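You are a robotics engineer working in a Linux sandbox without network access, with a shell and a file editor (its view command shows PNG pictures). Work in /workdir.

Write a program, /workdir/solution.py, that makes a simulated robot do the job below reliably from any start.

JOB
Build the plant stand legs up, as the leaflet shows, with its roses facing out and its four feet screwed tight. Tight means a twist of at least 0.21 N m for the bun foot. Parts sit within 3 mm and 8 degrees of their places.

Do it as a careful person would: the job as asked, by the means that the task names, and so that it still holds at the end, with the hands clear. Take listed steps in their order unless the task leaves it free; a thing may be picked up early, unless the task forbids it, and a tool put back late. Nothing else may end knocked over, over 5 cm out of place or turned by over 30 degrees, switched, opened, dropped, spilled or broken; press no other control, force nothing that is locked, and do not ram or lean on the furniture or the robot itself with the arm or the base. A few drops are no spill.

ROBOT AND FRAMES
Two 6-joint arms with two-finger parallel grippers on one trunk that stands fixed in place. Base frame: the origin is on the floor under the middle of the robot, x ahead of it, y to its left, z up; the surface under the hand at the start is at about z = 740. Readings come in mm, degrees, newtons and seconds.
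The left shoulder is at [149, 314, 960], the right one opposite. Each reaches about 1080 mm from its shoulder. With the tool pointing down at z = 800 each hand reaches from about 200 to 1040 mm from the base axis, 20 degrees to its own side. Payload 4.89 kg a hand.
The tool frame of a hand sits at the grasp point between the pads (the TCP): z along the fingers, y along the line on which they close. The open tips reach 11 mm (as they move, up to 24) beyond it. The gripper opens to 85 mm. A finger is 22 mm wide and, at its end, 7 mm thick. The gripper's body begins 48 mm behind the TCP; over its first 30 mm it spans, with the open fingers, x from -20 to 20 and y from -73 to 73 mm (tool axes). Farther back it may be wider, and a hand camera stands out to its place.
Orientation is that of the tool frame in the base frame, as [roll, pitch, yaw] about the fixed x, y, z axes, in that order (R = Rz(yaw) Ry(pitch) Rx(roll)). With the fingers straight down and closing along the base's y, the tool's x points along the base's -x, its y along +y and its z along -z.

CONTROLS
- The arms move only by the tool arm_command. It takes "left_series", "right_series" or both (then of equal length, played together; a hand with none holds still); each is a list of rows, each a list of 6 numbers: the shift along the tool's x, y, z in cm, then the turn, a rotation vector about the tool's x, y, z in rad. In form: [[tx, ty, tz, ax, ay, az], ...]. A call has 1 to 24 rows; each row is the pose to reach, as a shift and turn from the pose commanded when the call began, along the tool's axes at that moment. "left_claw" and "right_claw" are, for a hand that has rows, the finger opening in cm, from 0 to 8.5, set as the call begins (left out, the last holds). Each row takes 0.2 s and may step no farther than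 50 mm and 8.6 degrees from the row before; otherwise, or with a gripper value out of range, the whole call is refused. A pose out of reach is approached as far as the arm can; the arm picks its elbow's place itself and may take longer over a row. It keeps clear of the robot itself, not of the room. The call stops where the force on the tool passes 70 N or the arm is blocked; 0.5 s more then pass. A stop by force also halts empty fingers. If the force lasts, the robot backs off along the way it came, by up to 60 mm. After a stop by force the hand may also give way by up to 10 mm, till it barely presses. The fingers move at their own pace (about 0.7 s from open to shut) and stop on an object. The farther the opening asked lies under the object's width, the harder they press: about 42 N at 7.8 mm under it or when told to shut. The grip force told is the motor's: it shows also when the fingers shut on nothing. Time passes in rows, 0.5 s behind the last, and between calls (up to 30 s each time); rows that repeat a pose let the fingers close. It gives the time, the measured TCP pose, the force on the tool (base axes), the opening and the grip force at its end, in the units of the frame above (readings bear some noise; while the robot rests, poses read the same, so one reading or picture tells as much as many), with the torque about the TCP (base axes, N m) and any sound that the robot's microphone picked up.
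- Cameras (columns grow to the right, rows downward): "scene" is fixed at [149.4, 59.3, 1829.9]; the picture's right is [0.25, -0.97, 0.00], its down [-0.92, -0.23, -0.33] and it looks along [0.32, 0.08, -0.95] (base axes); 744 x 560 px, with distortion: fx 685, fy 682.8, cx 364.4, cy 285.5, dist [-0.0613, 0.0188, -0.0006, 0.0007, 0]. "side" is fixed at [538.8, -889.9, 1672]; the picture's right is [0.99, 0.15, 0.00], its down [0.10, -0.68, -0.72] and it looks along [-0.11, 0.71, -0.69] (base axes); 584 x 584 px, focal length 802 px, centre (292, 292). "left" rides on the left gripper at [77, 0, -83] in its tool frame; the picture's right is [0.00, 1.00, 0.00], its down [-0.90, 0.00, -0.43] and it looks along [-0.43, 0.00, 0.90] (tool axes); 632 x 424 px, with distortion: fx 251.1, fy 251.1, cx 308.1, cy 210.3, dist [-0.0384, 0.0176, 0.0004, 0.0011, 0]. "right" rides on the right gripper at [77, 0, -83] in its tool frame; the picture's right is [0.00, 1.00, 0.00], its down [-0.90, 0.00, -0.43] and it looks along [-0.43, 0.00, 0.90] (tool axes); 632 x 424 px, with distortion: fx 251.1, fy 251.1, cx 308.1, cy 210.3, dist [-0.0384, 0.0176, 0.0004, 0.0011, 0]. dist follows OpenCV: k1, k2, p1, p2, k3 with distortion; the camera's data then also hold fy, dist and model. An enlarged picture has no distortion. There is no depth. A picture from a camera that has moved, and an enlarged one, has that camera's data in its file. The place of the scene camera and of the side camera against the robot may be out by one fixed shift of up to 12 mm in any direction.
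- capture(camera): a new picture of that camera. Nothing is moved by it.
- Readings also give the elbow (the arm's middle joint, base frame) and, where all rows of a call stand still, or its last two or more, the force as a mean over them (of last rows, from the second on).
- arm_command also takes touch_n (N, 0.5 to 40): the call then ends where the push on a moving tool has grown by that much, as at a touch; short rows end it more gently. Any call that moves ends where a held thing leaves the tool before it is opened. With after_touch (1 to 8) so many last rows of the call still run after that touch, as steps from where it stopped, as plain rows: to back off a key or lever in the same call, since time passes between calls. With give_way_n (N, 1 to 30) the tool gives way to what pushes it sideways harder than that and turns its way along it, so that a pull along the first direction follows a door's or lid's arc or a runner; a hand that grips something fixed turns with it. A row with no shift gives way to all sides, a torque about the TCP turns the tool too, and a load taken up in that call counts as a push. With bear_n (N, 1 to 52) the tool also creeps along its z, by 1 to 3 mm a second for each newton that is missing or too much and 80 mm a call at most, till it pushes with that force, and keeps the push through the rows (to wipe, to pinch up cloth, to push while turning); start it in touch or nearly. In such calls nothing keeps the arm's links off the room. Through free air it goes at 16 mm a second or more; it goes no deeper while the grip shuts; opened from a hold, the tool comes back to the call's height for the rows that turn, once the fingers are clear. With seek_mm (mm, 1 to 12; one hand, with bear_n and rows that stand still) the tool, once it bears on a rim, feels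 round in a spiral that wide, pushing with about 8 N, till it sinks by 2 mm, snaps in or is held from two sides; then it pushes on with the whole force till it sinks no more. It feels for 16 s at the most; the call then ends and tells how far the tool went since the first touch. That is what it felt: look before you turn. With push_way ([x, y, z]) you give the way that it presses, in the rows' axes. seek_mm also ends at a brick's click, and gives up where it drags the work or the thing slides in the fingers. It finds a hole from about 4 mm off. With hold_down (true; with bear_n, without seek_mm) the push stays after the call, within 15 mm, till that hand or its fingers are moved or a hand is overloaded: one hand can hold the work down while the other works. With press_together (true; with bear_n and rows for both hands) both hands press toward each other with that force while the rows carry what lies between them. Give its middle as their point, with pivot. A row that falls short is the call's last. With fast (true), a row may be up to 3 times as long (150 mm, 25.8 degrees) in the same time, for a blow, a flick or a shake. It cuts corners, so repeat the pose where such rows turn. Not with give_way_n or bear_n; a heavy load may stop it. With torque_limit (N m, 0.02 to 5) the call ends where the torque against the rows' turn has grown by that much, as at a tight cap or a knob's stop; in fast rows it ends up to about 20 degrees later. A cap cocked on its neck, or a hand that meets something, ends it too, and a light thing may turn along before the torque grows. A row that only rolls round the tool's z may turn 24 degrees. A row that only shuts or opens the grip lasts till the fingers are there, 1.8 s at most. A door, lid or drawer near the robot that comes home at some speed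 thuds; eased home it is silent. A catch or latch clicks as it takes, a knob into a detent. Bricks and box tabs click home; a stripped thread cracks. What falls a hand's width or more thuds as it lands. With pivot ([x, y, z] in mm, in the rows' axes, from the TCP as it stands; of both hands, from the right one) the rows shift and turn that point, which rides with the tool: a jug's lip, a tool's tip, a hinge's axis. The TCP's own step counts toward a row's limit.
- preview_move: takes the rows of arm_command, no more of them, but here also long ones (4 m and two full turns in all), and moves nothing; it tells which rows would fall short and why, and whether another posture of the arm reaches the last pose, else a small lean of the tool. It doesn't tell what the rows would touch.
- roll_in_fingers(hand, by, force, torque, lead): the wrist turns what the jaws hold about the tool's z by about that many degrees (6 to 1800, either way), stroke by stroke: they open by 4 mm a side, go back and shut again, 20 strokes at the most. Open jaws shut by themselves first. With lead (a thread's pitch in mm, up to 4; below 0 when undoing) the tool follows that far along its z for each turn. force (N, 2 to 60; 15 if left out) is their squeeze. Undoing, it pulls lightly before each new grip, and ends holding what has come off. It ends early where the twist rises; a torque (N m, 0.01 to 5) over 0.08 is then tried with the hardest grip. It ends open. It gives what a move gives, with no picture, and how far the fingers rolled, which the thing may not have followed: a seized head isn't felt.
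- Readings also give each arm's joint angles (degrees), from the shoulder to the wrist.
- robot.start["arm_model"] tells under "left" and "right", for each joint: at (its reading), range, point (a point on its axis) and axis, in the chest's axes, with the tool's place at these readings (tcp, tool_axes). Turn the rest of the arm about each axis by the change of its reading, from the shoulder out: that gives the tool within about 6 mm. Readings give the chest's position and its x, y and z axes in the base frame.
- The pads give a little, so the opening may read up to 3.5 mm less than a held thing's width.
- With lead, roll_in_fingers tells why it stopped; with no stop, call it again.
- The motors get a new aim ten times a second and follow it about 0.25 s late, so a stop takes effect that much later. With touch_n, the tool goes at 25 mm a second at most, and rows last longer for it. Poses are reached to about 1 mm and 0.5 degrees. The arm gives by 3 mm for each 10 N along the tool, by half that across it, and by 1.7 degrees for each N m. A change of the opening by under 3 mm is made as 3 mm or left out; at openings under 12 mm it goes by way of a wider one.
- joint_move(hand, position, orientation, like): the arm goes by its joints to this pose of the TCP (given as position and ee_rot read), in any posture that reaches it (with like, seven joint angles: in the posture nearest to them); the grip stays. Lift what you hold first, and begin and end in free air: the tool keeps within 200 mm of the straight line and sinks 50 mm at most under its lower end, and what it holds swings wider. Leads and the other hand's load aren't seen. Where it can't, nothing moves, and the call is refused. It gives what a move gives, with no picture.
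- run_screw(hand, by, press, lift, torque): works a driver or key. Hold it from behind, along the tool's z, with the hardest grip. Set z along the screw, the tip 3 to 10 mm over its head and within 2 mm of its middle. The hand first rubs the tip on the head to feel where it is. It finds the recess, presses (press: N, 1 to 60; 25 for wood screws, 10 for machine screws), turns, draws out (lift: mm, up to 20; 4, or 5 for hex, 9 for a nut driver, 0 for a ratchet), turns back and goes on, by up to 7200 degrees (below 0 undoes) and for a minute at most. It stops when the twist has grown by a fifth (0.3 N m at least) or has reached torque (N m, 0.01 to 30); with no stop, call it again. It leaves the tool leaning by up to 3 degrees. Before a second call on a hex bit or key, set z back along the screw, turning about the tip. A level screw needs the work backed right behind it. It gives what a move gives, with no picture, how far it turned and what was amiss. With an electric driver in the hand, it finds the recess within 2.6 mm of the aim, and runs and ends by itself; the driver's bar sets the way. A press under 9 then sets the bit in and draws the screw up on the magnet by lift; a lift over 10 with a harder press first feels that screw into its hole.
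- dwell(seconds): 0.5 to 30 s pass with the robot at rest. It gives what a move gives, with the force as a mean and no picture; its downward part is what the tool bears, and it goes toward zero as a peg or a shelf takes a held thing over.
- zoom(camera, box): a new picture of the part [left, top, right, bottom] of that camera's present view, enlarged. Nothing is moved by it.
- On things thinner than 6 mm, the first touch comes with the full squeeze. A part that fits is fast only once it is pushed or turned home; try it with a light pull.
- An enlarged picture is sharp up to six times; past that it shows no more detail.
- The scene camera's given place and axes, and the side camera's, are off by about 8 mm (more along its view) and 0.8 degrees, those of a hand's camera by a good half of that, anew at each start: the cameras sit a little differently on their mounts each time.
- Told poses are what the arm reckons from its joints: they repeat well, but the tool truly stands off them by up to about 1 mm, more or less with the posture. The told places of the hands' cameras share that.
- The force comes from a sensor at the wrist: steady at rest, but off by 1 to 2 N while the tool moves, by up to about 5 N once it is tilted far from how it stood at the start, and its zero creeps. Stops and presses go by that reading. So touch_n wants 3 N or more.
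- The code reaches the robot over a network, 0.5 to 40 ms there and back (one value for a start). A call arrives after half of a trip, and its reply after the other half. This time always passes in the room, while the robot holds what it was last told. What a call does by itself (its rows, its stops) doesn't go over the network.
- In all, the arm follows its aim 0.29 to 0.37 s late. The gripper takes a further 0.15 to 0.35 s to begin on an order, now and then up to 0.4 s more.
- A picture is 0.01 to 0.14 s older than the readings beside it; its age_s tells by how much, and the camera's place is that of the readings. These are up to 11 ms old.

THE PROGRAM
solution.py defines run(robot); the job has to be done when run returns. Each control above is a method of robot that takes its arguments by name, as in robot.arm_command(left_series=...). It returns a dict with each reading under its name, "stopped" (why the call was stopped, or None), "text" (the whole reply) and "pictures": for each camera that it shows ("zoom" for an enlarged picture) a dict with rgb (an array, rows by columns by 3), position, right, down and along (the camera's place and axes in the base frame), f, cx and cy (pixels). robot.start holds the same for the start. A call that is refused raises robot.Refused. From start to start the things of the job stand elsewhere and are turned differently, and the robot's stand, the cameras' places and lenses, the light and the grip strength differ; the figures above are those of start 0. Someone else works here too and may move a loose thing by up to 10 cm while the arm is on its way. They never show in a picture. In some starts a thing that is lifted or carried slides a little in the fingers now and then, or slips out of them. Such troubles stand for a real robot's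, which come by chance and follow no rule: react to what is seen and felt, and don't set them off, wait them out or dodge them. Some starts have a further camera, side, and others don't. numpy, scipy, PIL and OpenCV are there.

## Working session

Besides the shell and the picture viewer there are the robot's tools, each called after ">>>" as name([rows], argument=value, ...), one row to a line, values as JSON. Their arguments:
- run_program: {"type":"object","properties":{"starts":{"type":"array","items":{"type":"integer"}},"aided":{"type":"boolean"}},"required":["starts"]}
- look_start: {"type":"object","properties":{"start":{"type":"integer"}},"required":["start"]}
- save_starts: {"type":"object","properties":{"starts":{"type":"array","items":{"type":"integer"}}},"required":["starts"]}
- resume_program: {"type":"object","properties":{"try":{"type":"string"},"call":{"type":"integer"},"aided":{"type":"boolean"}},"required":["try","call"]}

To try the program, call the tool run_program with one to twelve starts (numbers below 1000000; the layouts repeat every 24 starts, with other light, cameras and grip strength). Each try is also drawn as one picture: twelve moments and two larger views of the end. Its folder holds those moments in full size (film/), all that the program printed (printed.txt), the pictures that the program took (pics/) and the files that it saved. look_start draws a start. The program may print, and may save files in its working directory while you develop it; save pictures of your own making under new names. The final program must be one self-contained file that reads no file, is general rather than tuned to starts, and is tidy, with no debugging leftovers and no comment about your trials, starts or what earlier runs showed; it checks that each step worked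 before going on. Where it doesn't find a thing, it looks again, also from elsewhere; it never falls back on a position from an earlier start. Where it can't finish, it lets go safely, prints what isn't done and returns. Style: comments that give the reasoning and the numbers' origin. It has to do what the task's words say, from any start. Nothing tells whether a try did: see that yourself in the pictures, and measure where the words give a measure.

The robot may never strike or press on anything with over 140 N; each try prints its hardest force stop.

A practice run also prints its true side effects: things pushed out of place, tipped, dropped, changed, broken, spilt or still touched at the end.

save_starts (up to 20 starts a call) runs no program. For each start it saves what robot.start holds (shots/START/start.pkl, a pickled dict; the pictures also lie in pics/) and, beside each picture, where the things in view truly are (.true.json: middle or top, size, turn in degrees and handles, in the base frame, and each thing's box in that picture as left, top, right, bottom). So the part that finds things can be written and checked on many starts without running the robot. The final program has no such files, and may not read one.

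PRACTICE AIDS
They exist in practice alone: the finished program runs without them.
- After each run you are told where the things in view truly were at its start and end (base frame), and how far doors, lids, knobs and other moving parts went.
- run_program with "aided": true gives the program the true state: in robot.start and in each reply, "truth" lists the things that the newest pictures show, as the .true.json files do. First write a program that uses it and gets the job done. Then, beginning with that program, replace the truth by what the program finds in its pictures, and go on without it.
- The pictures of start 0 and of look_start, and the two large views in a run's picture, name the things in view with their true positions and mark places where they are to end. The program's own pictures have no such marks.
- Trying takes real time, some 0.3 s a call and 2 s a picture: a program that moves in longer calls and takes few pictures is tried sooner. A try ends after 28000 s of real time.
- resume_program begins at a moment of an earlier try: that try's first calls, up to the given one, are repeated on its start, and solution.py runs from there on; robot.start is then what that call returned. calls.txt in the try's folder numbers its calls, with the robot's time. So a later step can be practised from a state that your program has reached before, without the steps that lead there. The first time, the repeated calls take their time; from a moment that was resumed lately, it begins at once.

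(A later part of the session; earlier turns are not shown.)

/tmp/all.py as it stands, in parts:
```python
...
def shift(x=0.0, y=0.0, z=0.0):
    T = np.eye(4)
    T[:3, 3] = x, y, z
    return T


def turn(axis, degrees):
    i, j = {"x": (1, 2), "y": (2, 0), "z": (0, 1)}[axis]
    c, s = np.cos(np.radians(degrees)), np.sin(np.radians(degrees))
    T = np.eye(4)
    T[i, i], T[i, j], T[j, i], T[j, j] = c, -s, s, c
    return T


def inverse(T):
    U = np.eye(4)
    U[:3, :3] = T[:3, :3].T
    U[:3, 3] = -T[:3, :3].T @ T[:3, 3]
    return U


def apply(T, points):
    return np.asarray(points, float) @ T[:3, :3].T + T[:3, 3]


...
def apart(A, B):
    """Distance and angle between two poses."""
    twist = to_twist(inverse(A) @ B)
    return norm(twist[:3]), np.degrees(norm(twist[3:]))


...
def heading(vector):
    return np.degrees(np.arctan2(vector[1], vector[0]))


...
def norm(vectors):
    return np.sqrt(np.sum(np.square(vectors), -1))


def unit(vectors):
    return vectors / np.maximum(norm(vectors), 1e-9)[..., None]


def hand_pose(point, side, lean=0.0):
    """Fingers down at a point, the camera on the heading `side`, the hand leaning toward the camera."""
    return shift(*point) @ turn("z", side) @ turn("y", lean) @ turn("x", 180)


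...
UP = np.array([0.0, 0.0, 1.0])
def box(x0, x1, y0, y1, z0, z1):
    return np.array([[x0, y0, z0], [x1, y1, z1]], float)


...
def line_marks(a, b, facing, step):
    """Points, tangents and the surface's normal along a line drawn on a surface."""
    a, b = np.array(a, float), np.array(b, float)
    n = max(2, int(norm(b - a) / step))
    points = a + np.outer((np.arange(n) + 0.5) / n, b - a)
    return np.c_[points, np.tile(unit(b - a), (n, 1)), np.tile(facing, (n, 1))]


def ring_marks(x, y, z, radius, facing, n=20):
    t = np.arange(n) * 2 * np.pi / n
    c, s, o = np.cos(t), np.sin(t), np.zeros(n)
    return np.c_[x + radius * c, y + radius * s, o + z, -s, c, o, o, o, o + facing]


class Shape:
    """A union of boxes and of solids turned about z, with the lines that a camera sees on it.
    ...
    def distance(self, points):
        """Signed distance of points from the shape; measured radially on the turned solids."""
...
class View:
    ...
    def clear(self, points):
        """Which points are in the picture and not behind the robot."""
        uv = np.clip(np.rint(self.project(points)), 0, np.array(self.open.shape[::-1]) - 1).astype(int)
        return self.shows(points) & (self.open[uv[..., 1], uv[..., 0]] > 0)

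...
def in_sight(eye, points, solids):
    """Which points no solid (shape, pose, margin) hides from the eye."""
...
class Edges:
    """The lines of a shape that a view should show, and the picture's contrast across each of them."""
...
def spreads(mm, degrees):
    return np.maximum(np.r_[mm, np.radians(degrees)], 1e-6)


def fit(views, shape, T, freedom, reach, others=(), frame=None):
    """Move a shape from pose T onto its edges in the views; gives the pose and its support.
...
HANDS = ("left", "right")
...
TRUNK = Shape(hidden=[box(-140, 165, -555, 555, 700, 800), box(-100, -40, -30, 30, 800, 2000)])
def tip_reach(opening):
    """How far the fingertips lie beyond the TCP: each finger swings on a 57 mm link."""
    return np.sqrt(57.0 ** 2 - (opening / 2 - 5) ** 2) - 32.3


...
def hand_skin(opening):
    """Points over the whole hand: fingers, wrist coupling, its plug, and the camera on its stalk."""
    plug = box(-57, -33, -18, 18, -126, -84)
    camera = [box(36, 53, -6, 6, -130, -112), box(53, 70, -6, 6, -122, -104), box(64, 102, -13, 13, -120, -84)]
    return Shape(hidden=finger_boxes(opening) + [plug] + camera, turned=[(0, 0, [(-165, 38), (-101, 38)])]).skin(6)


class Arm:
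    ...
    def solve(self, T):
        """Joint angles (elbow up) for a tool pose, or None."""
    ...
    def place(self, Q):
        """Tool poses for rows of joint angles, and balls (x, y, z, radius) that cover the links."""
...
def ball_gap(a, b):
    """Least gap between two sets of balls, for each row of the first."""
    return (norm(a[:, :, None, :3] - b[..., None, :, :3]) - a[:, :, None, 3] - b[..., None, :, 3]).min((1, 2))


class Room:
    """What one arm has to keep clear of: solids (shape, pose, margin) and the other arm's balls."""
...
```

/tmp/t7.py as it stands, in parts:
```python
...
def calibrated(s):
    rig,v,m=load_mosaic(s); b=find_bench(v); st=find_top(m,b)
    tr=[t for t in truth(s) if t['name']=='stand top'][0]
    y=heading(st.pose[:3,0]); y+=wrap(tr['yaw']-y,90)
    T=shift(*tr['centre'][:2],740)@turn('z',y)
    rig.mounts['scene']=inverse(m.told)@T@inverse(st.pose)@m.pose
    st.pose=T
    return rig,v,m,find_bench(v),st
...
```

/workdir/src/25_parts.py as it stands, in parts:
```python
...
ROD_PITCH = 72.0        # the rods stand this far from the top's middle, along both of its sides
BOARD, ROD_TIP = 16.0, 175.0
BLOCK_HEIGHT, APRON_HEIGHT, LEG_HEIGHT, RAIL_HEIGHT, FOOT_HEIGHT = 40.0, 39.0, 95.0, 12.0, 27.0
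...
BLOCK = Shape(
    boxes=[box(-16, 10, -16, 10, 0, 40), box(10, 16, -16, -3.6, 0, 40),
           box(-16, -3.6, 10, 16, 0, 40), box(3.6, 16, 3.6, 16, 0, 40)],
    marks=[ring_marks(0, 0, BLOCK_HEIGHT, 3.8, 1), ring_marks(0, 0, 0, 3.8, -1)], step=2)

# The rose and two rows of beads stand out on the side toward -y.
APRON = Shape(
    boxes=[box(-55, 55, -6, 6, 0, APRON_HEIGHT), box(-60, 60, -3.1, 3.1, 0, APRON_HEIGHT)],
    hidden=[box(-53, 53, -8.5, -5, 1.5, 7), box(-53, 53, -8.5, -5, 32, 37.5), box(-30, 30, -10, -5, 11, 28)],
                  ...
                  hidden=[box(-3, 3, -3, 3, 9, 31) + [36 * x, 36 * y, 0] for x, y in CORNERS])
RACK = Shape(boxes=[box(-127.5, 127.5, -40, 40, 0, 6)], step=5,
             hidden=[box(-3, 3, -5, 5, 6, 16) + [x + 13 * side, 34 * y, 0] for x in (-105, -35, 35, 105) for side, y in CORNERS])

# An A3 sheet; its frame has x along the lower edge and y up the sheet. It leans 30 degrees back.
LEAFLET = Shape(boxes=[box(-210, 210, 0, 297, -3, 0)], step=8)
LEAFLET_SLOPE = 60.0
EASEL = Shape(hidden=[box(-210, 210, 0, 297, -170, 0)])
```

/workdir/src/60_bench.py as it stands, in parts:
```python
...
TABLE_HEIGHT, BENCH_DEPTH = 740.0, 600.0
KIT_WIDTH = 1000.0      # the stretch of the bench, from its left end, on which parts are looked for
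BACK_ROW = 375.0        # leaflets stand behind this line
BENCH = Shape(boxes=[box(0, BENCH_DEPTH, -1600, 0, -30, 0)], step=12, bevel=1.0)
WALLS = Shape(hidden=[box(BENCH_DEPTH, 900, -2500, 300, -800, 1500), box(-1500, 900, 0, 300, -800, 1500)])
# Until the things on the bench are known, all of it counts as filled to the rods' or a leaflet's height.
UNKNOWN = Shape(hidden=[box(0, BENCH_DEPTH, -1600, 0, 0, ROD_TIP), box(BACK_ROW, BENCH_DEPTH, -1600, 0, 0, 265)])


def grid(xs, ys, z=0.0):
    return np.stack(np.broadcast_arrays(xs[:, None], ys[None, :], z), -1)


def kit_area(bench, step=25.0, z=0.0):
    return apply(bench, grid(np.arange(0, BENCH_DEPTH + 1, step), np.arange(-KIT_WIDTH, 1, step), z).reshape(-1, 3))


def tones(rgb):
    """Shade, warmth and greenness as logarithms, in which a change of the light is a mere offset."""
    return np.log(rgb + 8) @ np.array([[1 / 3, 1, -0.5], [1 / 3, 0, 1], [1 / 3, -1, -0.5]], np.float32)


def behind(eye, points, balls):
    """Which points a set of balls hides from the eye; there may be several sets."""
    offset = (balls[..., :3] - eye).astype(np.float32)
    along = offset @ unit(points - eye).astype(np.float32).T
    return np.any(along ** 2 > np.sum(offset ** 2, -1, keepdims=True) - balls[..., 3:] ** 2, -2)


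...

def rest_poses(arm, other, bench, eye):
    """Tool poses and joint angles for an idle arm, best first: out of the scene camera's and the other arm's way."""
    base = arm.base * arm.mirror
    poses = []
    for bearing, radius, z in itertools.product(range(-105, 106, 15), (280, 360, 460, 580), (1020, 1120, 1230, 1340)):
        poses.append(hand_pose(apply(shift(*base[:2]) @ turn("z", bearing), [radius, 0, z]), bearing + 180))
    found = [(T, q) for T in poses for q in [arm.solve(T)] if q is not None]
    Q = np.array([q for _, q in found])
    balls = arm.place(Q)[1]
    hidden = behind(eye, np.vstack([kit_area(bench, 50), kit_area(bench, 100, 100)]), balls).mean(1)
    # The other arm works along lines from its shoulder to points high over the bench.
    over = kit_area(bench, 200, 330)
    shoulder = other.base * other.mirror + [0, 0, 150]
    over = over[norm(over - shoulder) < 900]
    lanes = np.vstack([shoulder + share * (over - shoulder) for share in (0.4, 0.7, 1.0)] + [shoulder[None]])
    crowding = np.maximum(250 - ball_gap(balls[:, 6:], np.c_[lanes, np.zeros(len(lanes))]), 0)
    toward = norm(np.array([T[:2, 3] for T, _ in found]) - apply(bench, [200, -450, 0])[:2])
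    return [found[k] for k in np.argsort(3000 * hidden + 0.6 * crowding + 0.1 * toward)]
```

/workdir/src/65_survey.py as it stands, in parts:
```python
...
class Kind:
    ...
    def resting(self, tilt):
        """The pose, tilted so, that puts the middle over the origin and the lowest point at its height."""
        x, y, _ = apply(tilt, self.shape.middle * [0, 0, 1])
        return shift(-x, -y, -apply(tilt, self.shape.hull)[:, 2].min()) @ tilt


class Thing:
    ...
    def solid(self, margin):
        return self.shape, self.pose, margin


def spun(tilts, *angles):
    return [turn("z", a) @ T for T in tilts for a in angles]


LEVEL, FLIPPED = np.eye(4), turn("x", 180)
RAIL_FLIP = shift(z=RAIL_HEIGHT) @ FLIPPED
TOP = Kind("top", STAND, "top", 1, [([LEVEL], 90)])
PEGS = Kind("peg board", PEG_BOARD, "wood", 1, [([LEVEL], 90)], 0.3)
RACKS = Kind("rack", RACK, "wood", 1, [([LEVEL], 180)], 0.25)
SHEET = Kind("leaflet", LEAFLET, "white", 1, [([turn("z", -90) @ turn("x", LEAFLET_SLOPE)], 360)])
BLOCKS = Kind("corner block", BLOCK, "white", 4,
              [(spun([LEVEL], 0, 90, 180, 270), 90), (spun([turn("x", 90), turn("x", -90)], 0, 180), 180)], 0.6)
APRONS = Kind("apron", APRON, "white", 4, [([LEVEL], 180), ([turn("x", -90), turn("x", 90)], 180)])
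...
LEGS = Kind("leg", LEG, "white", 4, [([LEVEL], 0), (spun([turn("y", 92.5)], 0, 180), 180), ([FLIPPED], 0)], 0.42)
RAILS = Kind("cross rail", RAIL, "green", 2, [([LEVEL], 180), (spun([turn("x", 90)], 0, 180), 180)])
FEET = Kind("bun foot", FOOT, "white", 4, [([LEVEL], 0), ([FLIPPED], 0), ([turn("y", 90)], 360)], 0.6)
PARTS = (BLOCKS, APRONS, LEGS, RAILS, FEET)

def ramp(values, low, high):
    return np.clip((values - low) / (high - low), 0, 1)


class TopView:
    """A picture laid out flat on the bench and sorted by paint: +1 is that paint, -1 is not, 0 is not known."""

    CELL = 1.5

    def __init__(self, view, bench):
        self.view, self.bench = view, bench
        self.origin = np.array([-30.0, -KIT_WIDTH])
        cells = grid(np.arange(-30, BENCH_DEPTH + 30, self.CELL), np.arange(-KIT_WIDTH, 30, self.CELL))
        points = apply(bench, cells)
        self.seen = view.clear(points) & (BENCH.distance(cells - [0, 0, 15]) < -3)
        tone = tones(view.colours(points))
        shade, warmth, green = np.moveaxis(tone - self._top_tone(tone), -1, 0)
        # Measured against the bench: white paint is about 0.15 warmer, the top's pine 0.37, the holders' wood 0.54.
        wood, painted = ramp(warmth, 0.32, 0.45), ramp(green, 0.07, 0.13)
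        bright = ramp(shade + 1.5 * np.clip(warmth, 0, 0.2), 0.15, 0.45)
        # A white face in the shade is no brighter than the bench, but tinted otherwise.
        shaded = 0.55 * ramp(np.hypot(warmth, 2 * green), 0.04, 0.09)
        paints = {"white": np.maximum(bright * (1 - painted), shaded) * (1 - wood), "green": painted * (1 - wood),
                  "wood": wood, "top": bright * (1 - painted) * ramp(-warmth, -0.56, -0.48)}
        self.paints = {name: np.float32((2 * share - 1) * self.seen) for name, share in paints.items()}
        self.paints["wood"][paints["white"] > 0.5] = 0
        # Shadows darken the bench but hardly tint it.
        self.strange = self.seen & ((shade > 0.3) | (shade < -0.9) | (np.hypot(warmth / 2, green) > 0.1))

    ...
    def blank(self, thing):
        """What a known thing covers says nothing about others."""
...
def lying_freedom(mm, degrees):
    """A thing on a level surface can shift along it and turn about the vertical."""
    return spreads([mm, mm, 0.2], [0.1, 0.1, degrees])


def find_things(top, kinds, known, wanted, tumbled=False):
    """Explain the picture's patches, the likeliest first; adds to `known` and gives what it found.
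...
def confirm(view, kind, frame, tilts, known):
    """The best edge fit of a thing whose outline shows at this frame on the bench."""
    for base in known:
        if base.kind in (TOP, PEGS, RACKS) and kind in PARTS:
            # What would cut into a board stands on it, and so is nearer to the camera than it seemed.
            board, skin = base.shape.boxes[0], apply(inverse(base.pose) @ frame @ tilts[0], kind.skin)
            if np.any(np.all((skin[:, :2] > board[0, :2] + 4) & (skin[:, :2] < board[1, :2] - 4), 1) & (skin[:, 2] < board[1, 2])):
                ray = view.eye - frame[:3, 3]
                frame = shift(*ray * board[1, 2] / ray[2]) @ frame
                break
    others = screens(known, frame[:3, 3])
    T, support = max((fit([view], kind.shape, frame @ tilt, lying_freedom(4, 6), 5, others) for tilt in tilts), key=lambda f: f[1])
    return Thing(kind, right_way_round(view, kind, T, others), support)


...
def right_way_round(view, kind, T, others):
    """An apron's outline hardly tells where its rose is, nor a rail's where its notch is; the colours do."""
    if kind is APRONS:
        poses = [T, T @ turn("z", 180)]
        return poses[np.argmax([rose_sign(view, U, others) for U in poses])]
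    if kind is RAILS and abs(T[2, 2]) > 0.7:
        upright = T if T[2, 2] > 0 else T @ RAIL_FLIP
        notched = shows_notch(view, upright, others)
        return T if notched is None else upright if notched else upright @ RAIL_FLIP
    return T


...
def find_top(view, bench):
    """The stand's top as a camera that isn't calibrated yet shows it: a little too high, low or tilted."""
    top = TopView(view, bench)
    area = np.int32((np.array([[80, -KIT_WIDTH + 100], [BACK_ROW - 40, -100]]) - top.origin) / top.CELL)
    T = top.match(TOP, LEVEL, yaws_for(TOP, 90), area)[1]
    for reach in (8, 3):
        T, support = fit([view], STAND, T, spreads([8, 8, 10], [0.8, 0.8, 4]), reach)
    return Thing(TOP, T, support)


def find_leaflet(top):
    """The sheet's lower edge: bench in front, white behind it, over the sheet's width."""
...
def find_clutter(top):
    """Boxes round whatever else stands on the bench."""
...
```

View /workdir/pics/m.png

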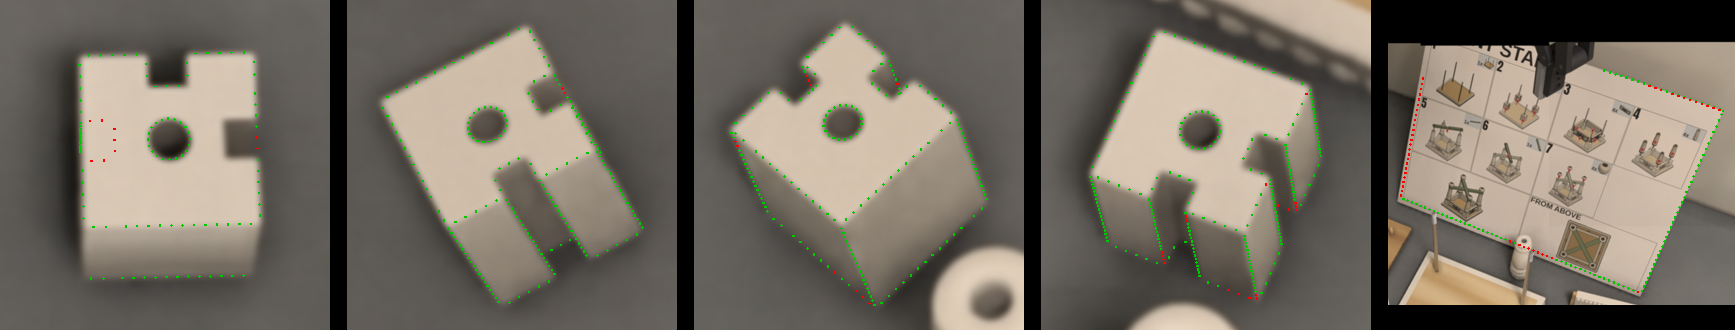

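```bash
cd /workdir && python3 - <<'E'
p='src/65_survey.py'; s=open(p).read()
s=s.replace('[(spun([LEVEL], 0, 90, 180, 270), 90), (spun','[([LEVEL], 90), (spun')
s=s.replace('''    T, support = max((fit([view], kind.shape, frame @ tilt, lying_freedom(4, 6), 5, others) for tilt in tilts), key=lambda f: f[1])
    return Thing(kind, right_way_round(view, kind, T, others), support)
''','''    return max((examine(view, kind, frame @ tilt, lying_freedom(4, 6), 5, others) for tilt in tilts), key=lambda t: t.support)


def examine(view, kind, T, freedom, reach, others):
    """Fit a loose thing to its edges, and again if it then proves to be turned the other way round."""
    T, support = fit([view], kind.shape, T, freedom, reach, others)
    turned = right_way_round(view, kind, T, others)
    if apart(T, turned)[1] > 1:
        T, support = fit([view], kind.shape, turned, freedom, 2.5, others)
    return Thing(kind, T, support)
''')
s=s.replace('''    """An apron's outline hardly tells where its rose is, nor a rail's where its notch is; the colours do."""
''','''    """A part's outline hardly tells where its slots, its rose or its notch are; look at those alone."""
    if kind is BLOCKS and T[2, 2] > 0.7:
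        return max((T @ turn("z", a) for a in (0, 90, 180, 270)), key=lambda U: Edges(view, SLOT_RIMS, U, 1.2, others).support())
''')
open(p,'w').write(s)
p='src/25_parts.py'; s=open(p).read()
s=s.replace('''ring_marks(0, 0, 0, 3.8, -1)], step=2)
''','''ring_marks(0, 0, 0, 3.8, -1)], step=2)
SLOT_RIMS = Shape(hidden=BLOCK.boxes, marks=[
    line_marks((*a[::order], BLOCK_HEIGHT), (*b[::order], BLOCK_HEIGHT), UP, 0.8) for order in (1, -1)
    for a, b in (((10, -3), (10, 3)), ((11, -3.6), (15, -3.6)), ((11, 3.6), (15, 3.6)))])
''')
s=s.replace('box(-127.5, 127.5, -40, 40, 0, 6)','box(-128.2, 128.2, -40, 40, 0, 6)')
s=s.replace('''# An A3 sheet; its frame has x along the lower edge and y up the sheet. It leans 30 degrees back.
LEAFLET = Shape(boxes=[box(-210, 210, 0, 297, -3, 0)], step=8)''','''# An A3 sheet on a board; its frame has x along the lower edge and y up the sheet. It leans 30 degrees back.
LEAFLET = Shape(boxes=[box(-214, 214, 0, 303, -3, 0)], step=8)''').replace('box(-210, 210, 0, 297, -170, 0)','box(-214, 214, 0, 303, -170, 0)')
open(p,'w').write(s)

p='src/60_bench.py'; s=open(p).read()
a=s.index('def rest_poses')
s=s[:a]+'''def rest_poses(arm, other, bench, eye):
    """Tool poses and joint angles for an idle arm, best first: out of the scene camera's and the other arm's way."""
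    def reachable(which, points):
        poses = [hand_pose(p, heading(which.base * which.mirror - p)) for p in points]
        return [(T, q) for T in poses for q in [which.solve(T)] if q is not None]

    base = shift(*(arm.base * arm.mirror)[:2])
    found = reachable(arm, [apply(base @ turn("z", bearing), [radius, 0, z]) for bearing, radius, z in
                            itertools.product(range(-120, 121, 15), (260, 330, 420, 520), (1000, 1070, 1150))])
    balls = arm.place([q for _, q in found])[1]
    hidden = behind(eye, np.vstack([kit_area(bench, 50), kit_area(bench, 100, 100)]), balls).mean(1)
    work = kit_area(bench, 130, 150)
    work = reachable(other, work[apply(inverse(bench), work)[:, 0] < BACK_ROW + 30])
    crowding = np.zeros(len(found))
    for _, q in work:
        crowding += ramp(-ball_gap(balls[:, 6::2], other.place(q)[1][0, 6::2]), -110, -40) / len(work)
    toward = norm(np.array([T[:2, 3] for T, _ in found]) - apply(bench, [200, -450, 0])[:2])
    return [found[k] for k in np.argsort(3000 * hidden + 600 * crowding + 0.1 * toward)]
'''
s=s.replace('''def tones(rgb):''','''def ramp(values, low, high):
    return np.clip((values - low) / (high - low), 0, 1)


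def tones(rgb):''')
s=s.replace('''0, 0, 265)])
''','''0, 0, 265)])
BEYOND = Shape(hidden=[box(0, BENCH_DEPTH, -1600, -KIT_WIDTH, 0, 120), box(BACK_ROW, BENCH_DEPTH, -1600, -KIT_WIDTH, 0, 265)])
''')
open(p,'w').write(s)
p='src/65_survey.py'; s=open(p).read()
s=s.replace('''def ramp(values, low, high):
    return np.clip((values - low) / (high - low), 0, 1)


''','')
open(p,'w').write(s)
E
cat > src/70_site.py <<'E'


# ---------------------------------------------------------------- what is known of the work place

class Site:
    """The bench and the things on it, as last seen."""

    def __init__(self, bench):
        self.bench, self.things = bench, []
        self.clutter = [(UNKNOWN, bench, 10.0)]
        # Until the scene camera is calibrated, its shift and turn can put the walls this far off.
        self.doubt = 30.0
        # The cells of the bench that the pictures of the last survey showed.
        self.seen = None

    @property
    def stand(self):
        return self.of(TOP)[0]

    def of(self, kind):
        return [t for t in self.things if t.kind is kind]

    def loose(self, *kinds):
        return [t for t in self.things if t.kind in kinds and t.seat is None]

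    def built_in(self):
        return [t for t in self.things if t.seat is not None]

    def missing(self):
        return {kind: kind.count - len(self.of(kind)) for kind in (PEGS, RACKS) + PARTS}

    def solids(self, *without):
        """Everything that the arms keep clear of, each with a margin for how well its place is known."""
        solids = [(BENCH, self.bench, 1.0), (WALLS, self.bench, 8.0 + self.doubt), (BEYOND, self.bench, 5.0), (TRUNK, LEVEL, 10.0)]
        for thing in self.things:
            if thing.kind is SHEET:
                solids.append((EASEL, thing.pose, 6.0))
            elif thing not in without:
                solids.append(thing.solid(1.5 if thing.kind is TOP or thing.seat is not None else 2.5))
        return solids + self.clutter

    def screens(self, thing):
        return screens(self.things, thing.middle, thing)

    def move_stand(self, T):
        self.stand.pose = T
        for part in self.built_in():
            part.pose = T @ part.seat

    def stands_still(self, view, thing):
        """Whether a view shows a thing where it was last seen; None where it shows too little of it."""
        others = self.screens(thing)
        if len(Edges(view, thing.shape, thing.pose, 1.2, others).points) < 0.5 * len(Edges(view.unmasked(), thing.shape, thing.pose, 1.2).points) + 10:
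            return None
        return fit([view], thing.shape, thing.pose, spreads([2, 2, 1], [0.3, 0.3, 2]), 3, others)[1] > 0.8 * thing.kind.least

    def take_in(self, view, tumbled):
        """Forget the things that have left their places, and find the missing ones; gives the view laid flat."""
        top = TopView(view, self.bench)
        if not self.of(SHEET):
            self.things.append(find_leaflet(top))
        for thing in self.loose(PEGS, RACKS, *PARTS):
            if self.stands_still(view, thing) is False:
                self.things.remove(thing)
        for thing in self.things:
            top.blank(thing)
        find_things(top, (PEGS, RACKS), self.things, self.missing())
        find_things(top, PARTS, self.things, self.missing(), tumbled)
        return top

    def free_spots(self, part):
        """Frames on the bare bench with the room round them, the roomiest near the stand first."""
        cells = grid(np.arange(40, BENCH_DEPTH - 40, 15.0), np.arange(-KIT_WIDTH + 40, -40, 15.0)).reshape(-1, 3)
        index = np.int32((cells[:, :2] - TopView.ORIGIN) / TopView.CELL)
        cells = cells[self.seen[index[:, 0], index[:, 1]]]
        points = apply(self.bench, cells) + [0, 0, 4]
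        room = np.minimum.reduce([cells[:, 0]] + [shape.distance(apply(inverse(T), points))
                                                  for shape, T, _ in self.solids(part) if shape is not BENCH])
        merit = np.minimum(room, part.shape.radius + 55) - 0.06 * norm(points - self.stand.pose[:3, 3])
        spots = []
        for k in np.argsort(-merit):
            if room[k] > 32 and all(norm(points[k, :2] - T[:2, 3]) > 50 for T in spots):
                spots.append(self.bench @ shift(*cells[k]))
        return spots

    def has_room(self, part, T):
        """Whether a part at this pose is well on the bench and clear of everything else."""
        points = apply(T, part.kind.skin)
        return apply(inverse(self.bench), points)[:, 0].min() > 15 and all(
            shape.distance(apply(inverse(U), points)).min() > 14 for shape, U, _ in self.solids(part) if shape is not BENCH)
E
cat > src/75_plan.py <<'E'


# ---------------------------------------------------------------- choosing how to grip

HOVER = 60.0        # the hand stops this far over a grip; it clears the pegs and every part's top
SIGHT = 45.0        # with a part this far over a rod, the hand's camera sees the tip past it
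SPARE = 18.0        # the fingers open this much wider than the part
NO_ARM = np.array([[0, 0, -1e4, 0]])


def raised(T, height):
    return shift(z=height) @ T


class Hold:
    """A way to grip a part: the tool's pose in the part's frame, the width between the pads, a cost."""

    def __init__(self, tool, width, cost):
        self.tool, self.width, self.cost = tool, width, cost


def holds(width, frames, rows):
    """Each row gives x and z of the point between the fingertips, the hand's lean, and the cost."""
    return [Hold(frame @ hand_pose((x, 0, z), 0, lean) @ shift(z=-tip_reach(width)), width, cost)
            for x, z, lean, cost in rows for frame in frames]


def both_ways(*rows):
    return [(sign * x, z, sign * lean, cost) for x, z, lean, cost in rows for sign in (1, -1)]


def turns(step):
    return [turn("z", a) for a in range(0, 360, step)]


# A block goes far down its rod, so the hand leans to let the rod pass between palm and camera, or behind the plug.
# An apron is taken off its middle, which puts the nearer rod's tip in the nook under the camera's stalk.
# A rail is taken beside its notch, the camera over one hole. The steep leans serve for far and fallen parts.
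HOLDS = {
    BLOCKS: holds(32, turns(90), [(-4, 24, -20, 0), (-3, 18, 40, 4), (-5, 18, 55, 7), (5, 18, -60, 7), (0, 14, 0, 0),
                                  (-2, 15, 20, 1), (4, 16, -40, 3)]),
    APRONS: holds(14, turns(180), [(22, 25, 0, 0), (0, 20, 0, 1), (-22, 20, 0, 2)] + both_ways((-4, 20, 25, 3), (-8, 18, 45, 6))),
    LEGS: holds(27, [LEVEL], [(0, 57, 0, 0)] + both_ways((-6, 62, 20, 2), (-12, 62, 45, 4), (-4, 60, 45, 5), (-5, 55, 60, 6),
                                                         (-9, 45, 90, 3), (-5, 40, 120, 5), (-4, 34, 135, 6))),
    RAILS: holds(20, [LEVEL, RAIL_FLIP], [(28, 2.5, 0, 0), (-28, 2.5, 0, 2)] + both_ways(
        (24, 6.6, 25, 4), (-24, 6.6, 25, 4), (24, 9.8, 45, 8), (-24, 9.8, 45, 8), (55, 2.5, 0, 6))),
    FEET: holds(32, [LEVEL], [(0, 3.5, 0, 0)] + both_ways((-2.6, 6, 20, 2), (-3.5, 10, 45, 4), (-9, 13, 90, 4), (-3.5, 16, 135, 6))),
}
# Turns that leave each part as it was.
SAME = {BLOCKS: [LEVEL, shift(z=BLOCK_HEIGHT) @ turn("z", 90) @ FLIPPED], LEGS: turns(20), FEET: turns(20), RAILS: turns(180),
        APRONS: [LEVEL, shift(z=APRON_HEIGHT) @ turn("y", 180)]}


class Grip:
    """One hand at a part that has a given pose; `early` is how far above that pose it lets go."""

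    def __init__(self, hand, hold, pose, cost, early=0.0):
        self.hand, self.hold, self.pose, self.cost, self.early = hand, hold, pose, cost, early
        self.tool = pose @ hold.tool


class Planner:
    """Chooses hands and grips for the site as it is now; each check is made once."""

    def __init__(self, rig, site):
        self.rig, self.site = rig, site
        self.known = {}

    def _strain(self, room, hold, tool, rise, sweep=(0,)):
        """The cost of coming straight down to a tool pose from that height; infinite where the hand would touch."""
        poses = [raised(tool, h) @ turn("z", a) for h in np.linspace(0, rise, int(rise / 22) + 2) for a in sweep]
        Q = []
        for T in poses:
            Q.append(room.arm.solve(T))
            if Q[-1] is None:
                return np.inf
        Q = np.array(Q)
        gaps = room.gaps(Q, hand_skin(hold.width + SPARE), 8.0).min(0)
        if gaps.min() > 0:
            gaps = np.minimum(gaps, room.gaps(Q[:len(sweep)], hand_skin(hold.width), 8.0)[0])
        # The wrist needs play for corrections; fingertips close over the bench are no fault.
        play = np.minimum(Q - room.arm.limits[:, 0], room.arm.limits[:, 1] - Q).min()
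        return np.inf if gaps.min() <= 0 else 0.5 * np.sum(8 - gaps[1:]) + 0.3 * max(12 - play, 0) + 0.005 * abs(Q[0, 5])

    def _best(self, hand, hold, poses, without, rise, early=0.0, sweep=(0,)):
        """The cheapest of these poses for a hand to grip at, or None."""
        room = Room(self.rig.arms[hand], self.site.solids(*without), NO_ARM)
        shoulder = room.arm.base * room.arm.mirror
        best = None
        # With the camera toward the shoulder the wrist is in the middle of its range; try those first.
        for pose in sorted(poses, key=lambda T: (T @ hold.tool)[:3, 0] @ unit(T[:3, 3] - shoulder)):
            tool = raised(pose, early) @ hold.tool
            tilt = np.degrees(np.arccos(np.clip(-tool[2, 2], -1, 1)))
            if tilt < 66 and abs(tool[2, 1]) < 0.3:
                strain = self._strain(room, hold, tool, rise - early, sweep)
                if strain < np.inf and (best is None or 0.03 * tilt + strain + 0.2 * early < best.cost):
                    best = Grip(hand, hold, pose, 0.03 * tilt + strain + 0.2 * early, early)
                if strain < 2.5:
                    break
        return best

    def _once(self, key, work):
        if key not in self.known:
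            self.known[key] = work()
        return self.known[key]

    def on_bench(self, hand, hold, part, pose, *without):
        """A grip on a part that rests at this pose, or None."""
        return self._once((hand, hold, part, pose.tobytes(), without), lambda: self._best(
            hand, hold, [pose @ S for S in SAME[part.kind]], (part, *without), HOVER))

    def on_stand(self, hand, hold, kind, seat):
        """A grip with which a part goes to this seat, or None."""
        def work():
            pose = self.site.stand.pose @ seat
            poses, rise = [pose @ S for S in SAME[kind] if S[2, 2] > 0], ROD_TIP + SIGHT - seat_height(kind, seat)
            if kind is FEET:
                # A foot is screwed on by the wrist, so the hand stays on its axis and needs room to swing.
                return self._best(hand, hold, poses, (), rise, 0.0, (0, -80, -40, 40, 80)) if hold.tool[2, 2] < -0.999 else None
            grips = (self._best(hand, hold, poses, (), rise, early) for early in ((0, 7, 14, 21) if kind in (BLOCKS, APRONS) else (0,)))
            return min(filter(None, itertools.islice(itertools.dropwhile(lambda g: g is None, grips), 2)), key=lambda g: g.cost, default=None)
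        return self._once((hand, hold, seat.tobytes()), work)

    def finishes(self, hand, hold, kind, seats):
        grips = [(self.on_stand(hand, hold, kind, seat), seat) for seat in seats]
        return min((g for g in grips if g[0]), key=lambda g: g[0].cost, default=None)

    def direct(self, parts, seats, busy):
        """The cheapest way from the bench straight to a seat: (part, pick, put, seat), or None."""
        best, least = None, np.inf
        for hold, hand in itertools.product(sorted(HOLDS[parts[0].kind], key=lambda h: h.cost), HANDS):
            cost = hold.cost + 3 * (hand != busy)
            for part in parts:
                pick = cost < least and self.on_bench(hand, hold, part, part.pose)
                put = pick and cost + pick.cost < least and self.finishes(hand, hold, part.kind, seats)
                if put and cost + pick.cost + put[0].cost < least:
                    best, least = (part, pick, *put), cost + pick.cost + put[0].cost
        return best

    def picks(self, part, *without):
        grips = [self.on_bench(hand, hold, part, part.pose, *without) for hold in HOLDS[part.kind] for hand in HANDS]
        return sorted(filter(None, grips), key=lambda g: g.cost + g.hold.cost)

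    def resting_places(self, part, tilts):
        """Poses in which a part can be set down on the bare bench, the better places first."""
        for spot, tilt in itertools.product(self.site.free_spots(part)[:14], tilts):
            round_here = part.kind in (LEGS, FEET) and abs(tilt[2, 2]) > 0.9
            for yaw in [LEVEL] if round_here else turns(30):
                if self.site.has_room(part, spot @ yaw @ tilt):
                    yield spot @ yaw @ tilt

    def set_down(self, part, picks, tilts, useful):
        """A way to a place on the bench at which `useful` gives a cost: (part, pick, put, None), or None."""
        best, least, found = None, np.inf, 0
        for pose in self.resting_places(part, tilts):
            for pick in picks[:6]:
                put = self.on_bench(pick.hand, pick.hold, part, pose)
                if put:
                    cost = pick.hold.cost + pick.cost + put.cost + useful(pose)
                    found += cost < np.inf
                    if cost < least:
                        best, least = (part, pick, put, None), cost
                    break
            if found >= 8:
                break
        return best

    def regrip(self, part, seats):
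        """A move after which the part can go straight to a seat; else one that leaves it nearer to upright."""
        kind, picks = part.kind, self.picks(part)
        if not picks:
            return None
        ends = [(hold.cost + put[0].cost, hand, hold) for hold in HOLDS[kind] for hand in HANDS
                for put in [self.finishes(hand, hold, kind, seats)] if put]
        ends.sort(key=lambda end: end[0])

        def finishing(pose):
            return next((cost + grip.cost for cost, hand, hold in ends
                         for grip in [self.on_bench(hand, hold, part, pose)] if grip), np.inf)

        upright, as_it_is = kind.resting(seats[0] @ shift()), kind.resting(part.pose @ shift())
        lying = [tilts[0] for tilts, _ in kind.rests if abs(tilts[0][2, 2]) < 0.5 and part.pose[2, 2] < -0.5]
        for tilts in ([upright], [as_it_is], lying):
            plan = self.set_down(part, picks, tilts, finishing)
            if plan:
                return plan
        return self.set_down(part, picks, lying, lambda pose: 0.0)

    def make_room(self, part):
        """A move that takes away a loose neighbour which keeps the hands from a part."""
        for other in sorted(self.site.loose(*PARTS), key=lambda t: norm(t.middle - part.middle))[1:4]:
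            if len(self.picks(part, other)) > len(self.picks(part)):
                plan = self.set_down(other, self.picks(other), [other.kind.resting(other.pose)],
                                     lambda pose: 0.0 if norm(pose[:3, 3] - part.middle) > 160 else np.inf)
                if plan:
                    return plan
        return None

    def next_move(self, parts, seats, busy):
        plans = itertools.chain([self.direct(parts, seats, busy)], (self.regrip(part, seats) for part in parts),
                                (self.make_room(part) for part in parts))
        return next(filter(None, plans), None)


# ---------------------------------------------------------------- the leaflet's steps
# Seats are poses in the top's frame.

def seat_height(kind, seat):
    return apply(seat, kind.shape.hull)[:, 2].min()


def at_corners(z):
    return [turn("z", a) @ shift(-ROD_PITCH, -ROD_PITCH, z) for a in (0, 90, 180, 270)]


RAIL_SEAT = BOARD + BLOCK_HEIGHT + LEG_HEIGHT
# Each step gives the kind of part, the seats that it may take, and how many go on.
STEPS = [
    (BLOCKS, at_corners(BOARD), 4),
    (APRONS, [turn("z", a) @ shift(0, -ROD_PITCH, BOARD) for a in (0, 90, 180, 270)], 4),
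    (LEGS, at_corners(BOARD + BLOCK_HEIGHT), 4),
    (RAILS, [turn("z", a) @ shift(z=RAIL_SEAT) for a in (45, 135)], 1),
    (RAILS, [turn("z", a) @ shift(z=RAIL_SEAT) @ RAIL_FLIP for a in (45, 135)], 1),
    (FEET, at_corners(RAIL_SEAT + RAIL_HEIGHT), 4),
]
E
python3 - <<'E'
p='/workdir/src/65_survey.py'; s=open(p).read()
s=s.replace('''    CELL = 1.5
''','''    CELL, ORIGIN = 1.5, np.array([-30.0, -KIT_WIDTH])
''').replace('''        self.origin = np.array([-30.0, -KIT_WIDTH])
''','').replace('self.origin','self.ORIGIN').replace('top.origin','top.ORIGIN')
open(p,'w').write(s)
p='/workdir/src/75_plan.py'; s=open(p).read()
s=s.replace('kind.resting(seats[0] @ shift()), kind.resting(part.pose @ shift())','kind.resting(seats[0]), kind.resting(part.pose)')
open(p,'w').write(s)
p='/workdir/src/70_site.py'; s=open(p).read()
s=s.replace('''        if len(Edges(view, thing.shape, thing.pose, 1.2, others).points) < 0.5 * len(Edges(view.unmasked(), thing.shape, thing.pose, 1.2).points) + 10:
            return None
''','''        points = apply(thing.pose, thing.shape.hull)
        if np.mean(view.clear(points) & in_sight(view.eye, points, others)) < 0.45:
            return None
''')
open(p,'w').write(s)
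E
cat > /tmp/t9.py <<'E'
import sys; sys.path.insert(0,'/workdir/dev'); sys.path.insert(0,'/tmp')
from t7 import *
def site_for(s):
    rig,v,m,b,st=calibrated(s); site=Site(b); site.things=[st]; site.doubt=0
    top=site.take_in(m,False); site.clutter=find_clutter(top); site.seen=top.seen
    return rig,site
def dry(rig,site):
    busy='left'; out=[]; t0=time.time()
    for kind,seats,n in STEPS:
        seats=[x for x in seats if not any(t.kind is kind and abs(t.seat[:3,0]@x[:3,0])>.9 and kind is RAILS for t in site.built_in())]
        tries=0
        while n and tries<8:
            tries+=1; t=time.time()
            if not site.loose(kind): out.append('NONE '+kind.name); break
            plan=Planner(rig,site).next_move(site.loose(kind),seats,busy)
            if not plan: out.append('FAIL %s %s'%(kind.name,[apply(inverse(site.bench),p.middle).round() for p in site.loose(kind)])); break
            part,pick,put,seat=plan; busy=pick.hand
            lean=np.degrees(np.arctan2(pick.hold.tool[2,0]*-1,abs(pick.hold.tool[2,2])*np.sign(-pick.hold.tool[2,2])))
            out.append('%s%s%s%d(%.0f,%.0f%s)%s'%('*' if seat is None else '',part.kind.name.split()[-1][0].upper(),busy[0],round(lean),pick.cost,put.cost,'e%d'%put.early if put.early else '', ' %.0fs'%(time.time()-t) if time.time()-t>2 else ''))
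            part.pose=put.pose
            if seat is not None:
                part.seat=seat; seats=[x for x in seats if x is not seat]; n-=1
    return ' '.join(out)+' T=%.0f'%(time.time()-t0)
if __name__=='__main__':
  for s in S:
    rig,site=site_for(s); print(s,{k.name:n for k,n in site.missing().items() if n},len(site.clutter),dry(rig,site),flush=True)
E
python3 /tmp/t9.py
```

```text
0 {} 5 Bl-20(1,4) 3s Bl-20(1,4) Br-20(1,4) *Bl-40(2,1) 3s Bl-20(1,4) Al0(0,3e14) Al0(0,3e14) Al0(0,4e14) Al0(2,4e14) Ll0(0,3) 3s Lr0(0,3) 3s Lr20(1,4) 2s Ll45(2,2) Rl0(0,0) Rl-180(0,2) Fl0(2,2) Fr0(0,2) *Fl-45(2,1) Fl0(0,2) FAIL bun foot [array([ 420., -152.,   13.])] T=26
1 {} 5 Bl40(1,1) 3s Br-20(1,4) 2s Br-20(1,4) Br-20(1,5) Ar0(0,3e14) Ar0(0,3e14) Ar0(0,3e14) Ar0(0,3e14) Lr0(0,3) 3s Lr0(0,3) Lr20(1,4) FAIL leg [array([256., -26.,  48.])] Rr0(0,0) Rr-180(0,2) Fr0(0,2) Fr0(0,2) Fr0(0,2) FAIL bun foot [array([103., -27.,  13.])] T=20
4 {} 4 Bl-20(1,4) Bl-20(1,4) Bl-20(3,4) Bl-20(3,4) Al0(0,3e14) Al0(0,3e14) Al0(0,4e14) *Ar0(0,0) Al0(0,4e14) Ll0(0,3) 2s Ll0(0,3) Ll45(2,2) FAIL leg [array([ 436., -184.,   14.])] Rl0(3,0) Rl-180(0,2) *Fl20(1,1) 2s Fl0(0,2) *Fl45(2,1) Fl0(0,2) *Fl-45(2,2) Fl0(0,2) FAIL bun foot [array([508., -69.,  13.])] T=22
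5 {} 5 Bl-20(1,4) 3s Bl-20(1,4) 2s Bl-20(1,4) Bl-20(1,4) Al0(0,3e14) Al0(0,3e14) Al0(0,4e14) Al0(0,4e14) Ll0(0,3) 3s Ll0(1,3) 2s Ll45(1,2) Ll20(1,4) Rl0(0,0) Rl-180(0,2) Fl0(0,2) *Fl-45(2,2) Fl0(0,2) *Fl20(1,1) Fl0(0,2) *Fl-20(1,1) Fl0(0,2) T=26
6 {} 4 Bl-20(1,4) 3s Bl-20(1,4) Bl-20(1,4) FAIL corner block [array([ 467., -126.,   20.])] Al0(0,3e14) Al0(1,3e14) Al0(0,4e14) Al0(0,4e14) Ll0(0,3) 3s Ll0(0,3) 2s Ll45(2,1) *Ll120(1,1) 3s Ll45(2,1) Rl0(0,0) Rl-180(0,2) Fl0(0,2) *Fl-20(1,1) Fl0(0,2) *Fl-45(2,1) Fl0(0,2) *Fl-20(2,1) Fl0(0,2) T=24
8 {} 4 Bl-20(1,4) 4s Bl-20(1,4) 2s *Ll45(1,1) *Bl-40(3,2) 4s Bl-20(1,4) *Ll20(1,1) *Bl20(3,1) 3s Bl-20(1,4) Al0(0,3e14) Al0(0,3e14) Al0(1,4e14) FAIL apron [array([ 427., -660.,   19.])] Ll0(0,3) 3s Ll0(0,3) 2s Ll0(1,3) Ll45(2,2) Rl0(0,0) Rr-180(0,1) Fl0(0,2) *Fl45(2,1) 2s Fl0(0,2) *Fl20(3,1) Fl0(0,2) *Fl-45(2,1) Fl0(0,2) T=36
10 {} 4 Br-20(1,4) 3s Br-20(1,4) *Br0(0,0) 4s Br-20(1,4) *Lr20(1,1) *Br20(4,1) Br-20(1,4) Ar0(0,3e14) Ar0(0,3e14) Ar0(0,3e14) Ar0(1,4e14) Lr0(0,3) 3s Lr0(0,3) Lr0(0,3) FAIL leg [array([ 411., -142.,   48.])] Rr0(0,0) Rr-180(0,2) Fr0(0,2) *Fr20(6,1) Fr0(0,2) *Fr20(1,1) Fr0(0,3) FAIL bun foot [array([ 488., -165.,   13.])] T=31
17 {} 4 Bl-20(3,4) Bl-20(4,4) *Bl-40(2,2) 3s Bl-20(1,4) FAIL corner block [array([429., -68.,  20.])] Al0(0,3e14) Al0(0,3e14) Al0(3,4e14) Ar0(1,5e14) Lr0(2,3) 2s Ll0(0,3) 2s Ll0(0,3) Ll45(1,2) Rl0(0,0) Rl-180(3,2) Fl0(0,2) *Fl-45(3,2) 3s Fl0(0,2) *Fl45(2,1) Fl0(0,2) *Fl45(2,1) Fl0(0,2) T=27
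19 {} 4 Bl-20(1,4) Bl-20(1,4) Bl-20(6,4) FAIL corner block [array([266., -38.,  20.])] Al0(0,3e14) Al0(1,3e14) Al0(0,4e14) *Ar0(0,0) 2s Al0(0,4e14) Ll0(0,3) 3s Ll0(0,3) 2s Ll0(2,3) Ll45(1,2) Rl0(0,0) Rl-180(0,2) Fl0(0,2) *Fl-45(3,1) 3s Fl0(0,2) *Fr45(1,1) 2s Fr0(0,2) *Fl45(1,1) Fl0(0,2) T=26
21 {} 4 Bl-20(1,4) 4s Bl-20(1,4) 2s Bl-20(1,4) *Bl0(2,0) 3s Bl-20(1,4) Al0(0,3e14) Al0(0,3e14) Al0(0,4e14) Al0(1,4e14) Ll0(0,3) 4s Ll0(2,3) 3s Ll0(3,3) 3s Ll45(3,3) Rl0(0,0) Rl-180(0,2) *Fl20(4,1) 4s Fl0(0,2) *Fl20(1,1) 3s Fl0(0,2) *Fl-45(2,1) 2s Fl0(0,2) *Fl-20(1,1) Fl0(0,2) T=41
23 {} 4 Bl-20(1,4) 3s Bl-20(1,4) Bl-20(1,4) *Bl40(1,1) 2s Bl-20(1,4) Al0(0,3e14) Al0(0,3e14) Al0(0,4e14) Al0(1,4e14) Ll0(0,3) 3s Ll0(0,3) Ll0(0,3) *Ll120(1,2) 4s Ll45(2,2) Rl0(0,0) Rl-180(0,2) Fl0(0,2) Fl0(2,2) *Fl-45(2,1) Fl0(0,2) FAIL bun foot [array([ 467., -168.,   13.])] T=26
```

```bash
cd /workdir && cat > /tmp/t10.py <<'E'
import sys; sys.path.insert(0,'/workdir/dev'); sys.path.insert(0,'/tmp')
from t9 import *
NAMES={id(v):k for k,v in globals().items() if isinstance(v,Shape)}
def why(rig,site,part,alone=True,top=5):
    out=[]
    for hand in HANDS:
        sol=site.solids(*site.loose(*PARTS)) if alone else site.solids(part); room=Room(rig.arms[hand],sol,NO_ARM); names=[NAMES.get(id(s[0]),'clut') for s in sol]+['self','other']
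        for hold in HOLDS[part.kind]:
            for Sy in SAME[part.kind]:
                T=part.pose@Sy@hold.tool
                if -T[2,2]<np.cos(np.radians(66)) or abs(T[2,1])>.3: continue
                Q=[rig.arms[hand].solve(raised(T,h)) for h in (0,30,60)]
                if any(q is None for q in Q): continue
                g=room.gaps(np.array(Q),hand_skin(hold.width+SPARE)).min(0); g[0]+=10
                out.append((g.min(),hand,round(np.degrees(np.arccos(-T[2,2]))),round(heading(apply(inverse(site.bench),T[:3,3]-T[:3,2])-apply(inverse(site.bench),T[:3,3]))),{names[k]:round(g[k]) for k in np.flatnonzero(g<3)}))
    out.sort(key=lambda o:-o[0])
    print(len(out),'reachable')
    for o in out[:top]: print('   ',o[1:])
if __name__=='__main__':
  for s,c in ((0,(420,-152)),(1,(256,-26)),(1,(103,-27)),(4,(436,-184)),(4,(508,-69)),(6,(467,-126)),(8,(427,-660)),(10,(411,-142)),(17,(429,-68)),(19,(266,-38))):
    rig,site=site_for(s); part=min(site.loose(*PARTS),key=lambda p:norm(apply(inverse(site.bench),p.middle)[:2]-c))
    print(s,part.kind.name,c,'base L/R',[apply(inverse(site.bench),a.base*a.mirror)[:2].round() for a in rig.arms.values()],'sheet',apply(inverse(site.bench),site.of(SHEET)[0].pose[:3,3]).round(),[c[0].boxes[0].T.round().astype(int).ravel().tolist() for c in site.clutter if c[0].boxes[0][1,1]>-880],end=' '); why(rig,site,part,top=3)
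E
python3 /tmp/t10.py
```

```text
0 bun foot (420, -152) base L/R [array([-136., -171.]), array([ -132., -1011.])] sheet [ 396. -416.   -0.] [] 92 reachable
    ('left', 45, -160, {'EASEL': -3, 'PEG_BOARD': 3})
    ('left', 20, -80, {'EASEL': -12})
    ('left', 20, -160, {'WALLS': 0, 'EASEL': -14})
1 leg (256, -26) base L/R [array([-849., -301.]), array([-255., -895.])] sheet [ 398. -417.   -0.] [] 24 reachable
    ('right', 45, -120, {'WALLS': -6, 'STAND': -4})
    ('right', 60, -120, {'WALLS': -5, 'STAND': -10})
    ('right', 45, -120, {'WALLS': -13, 'STAND': -6})
1 bun foot (103, -27) base L/R [array([-849., -301.]), array([-255., -895.])] sheet [ 398. -417.   -0.] [] 42 reachable
    ('right', 20, -80, {'WALLS': -3})
    ('right', 20, -100, {'WALLS': -3})
    ('left', 45, -120, {'WALLS': -6})
4 leg (436, -184) base L/R [array([-436., -223.]), array([ -436., -1063.])] sheet [ 393. -436.   -0.] [] 6 reachable
    ('left', 27, 177, {'WALLS': -8, 'EASEL': -5})
    ('left', 27, 177, {'WALLS': -8, 'EASEL': -5})
    ('left', 42, 177, {'WALLS': -12, 'EASEL': -4, 'PEG_BOARD': -5})
4 bun foot (508, -69) base L/R [array([-436., -223.]), array([ -436., -1063.])] sheet [ 393. -436.   -0.] [] 26 reachable
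    ('left', 45, -140, {'WALLS': -6})
    ('left', 45, -140, {'WALLS': -6})
    ('left', 45, -120, {'EASEL': -8})
6 corner block (467, -126) base L/R [array([-436., -318.]), array([ -439., -1158.])] sheet [ 397. -425.    0.] [] 9 reachable
    ('left', 40, -157, {'EASEL': -9})
    ('left', 20, -158, {'WALLS': -10, 'EASEL': -4})
    ('left', 55, -157, {'EASEL': -11, 'PEG_BOARD': -7})
8 apron (427, -660) base L/R [array([-437., -173.]), array([ -437., -1013.])] sheet [ 379. -414.   -0.] [] 8 reachable
    ('right', 45, 172, {'EASEL': -13})
    ('right', 45, 172, {'EASEL': -13})
    ('right', 25, 172, {'EASEL': -20})
10 leg (411, -142) base L/R [array([-799., -356.]), array([-203., -947.])] sheet [ 386. -439.    0.] [] 26 reachable
    ('right', 45, -120, {'STAND': 2, 'EASEL': 2})
    ('right', 45, -120, {'STAND': 2, 'EASEL': 2})
    ('right', 45, -120, {'STAND': 0, 'EASEL': 0})
17 corner block (429, -68) base L/R [array([-436., -172.]), array([ -432., -1012.])] sheet [ 397. -421.   -0.] [] 16 reachable
    ('left', 60, -148, {'BENCH': 2, 'WALLS': -11})
    ('left', 55, -148, {'WALLS': -16, 'PEG_BOARD': -7})
    ('left', 40, -148, {'WALLS': -35})
19 corner block (266, -38) base L/R [array([-433., -173.]), array([ -433., -1013.])] sheet [ 387. -495.   -0.] [] 26 reachable
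    ('left', 60, -122, {})
    ('left', 55, -122, {})
    ('left', 40, -122, {'WALLS': -11})
```

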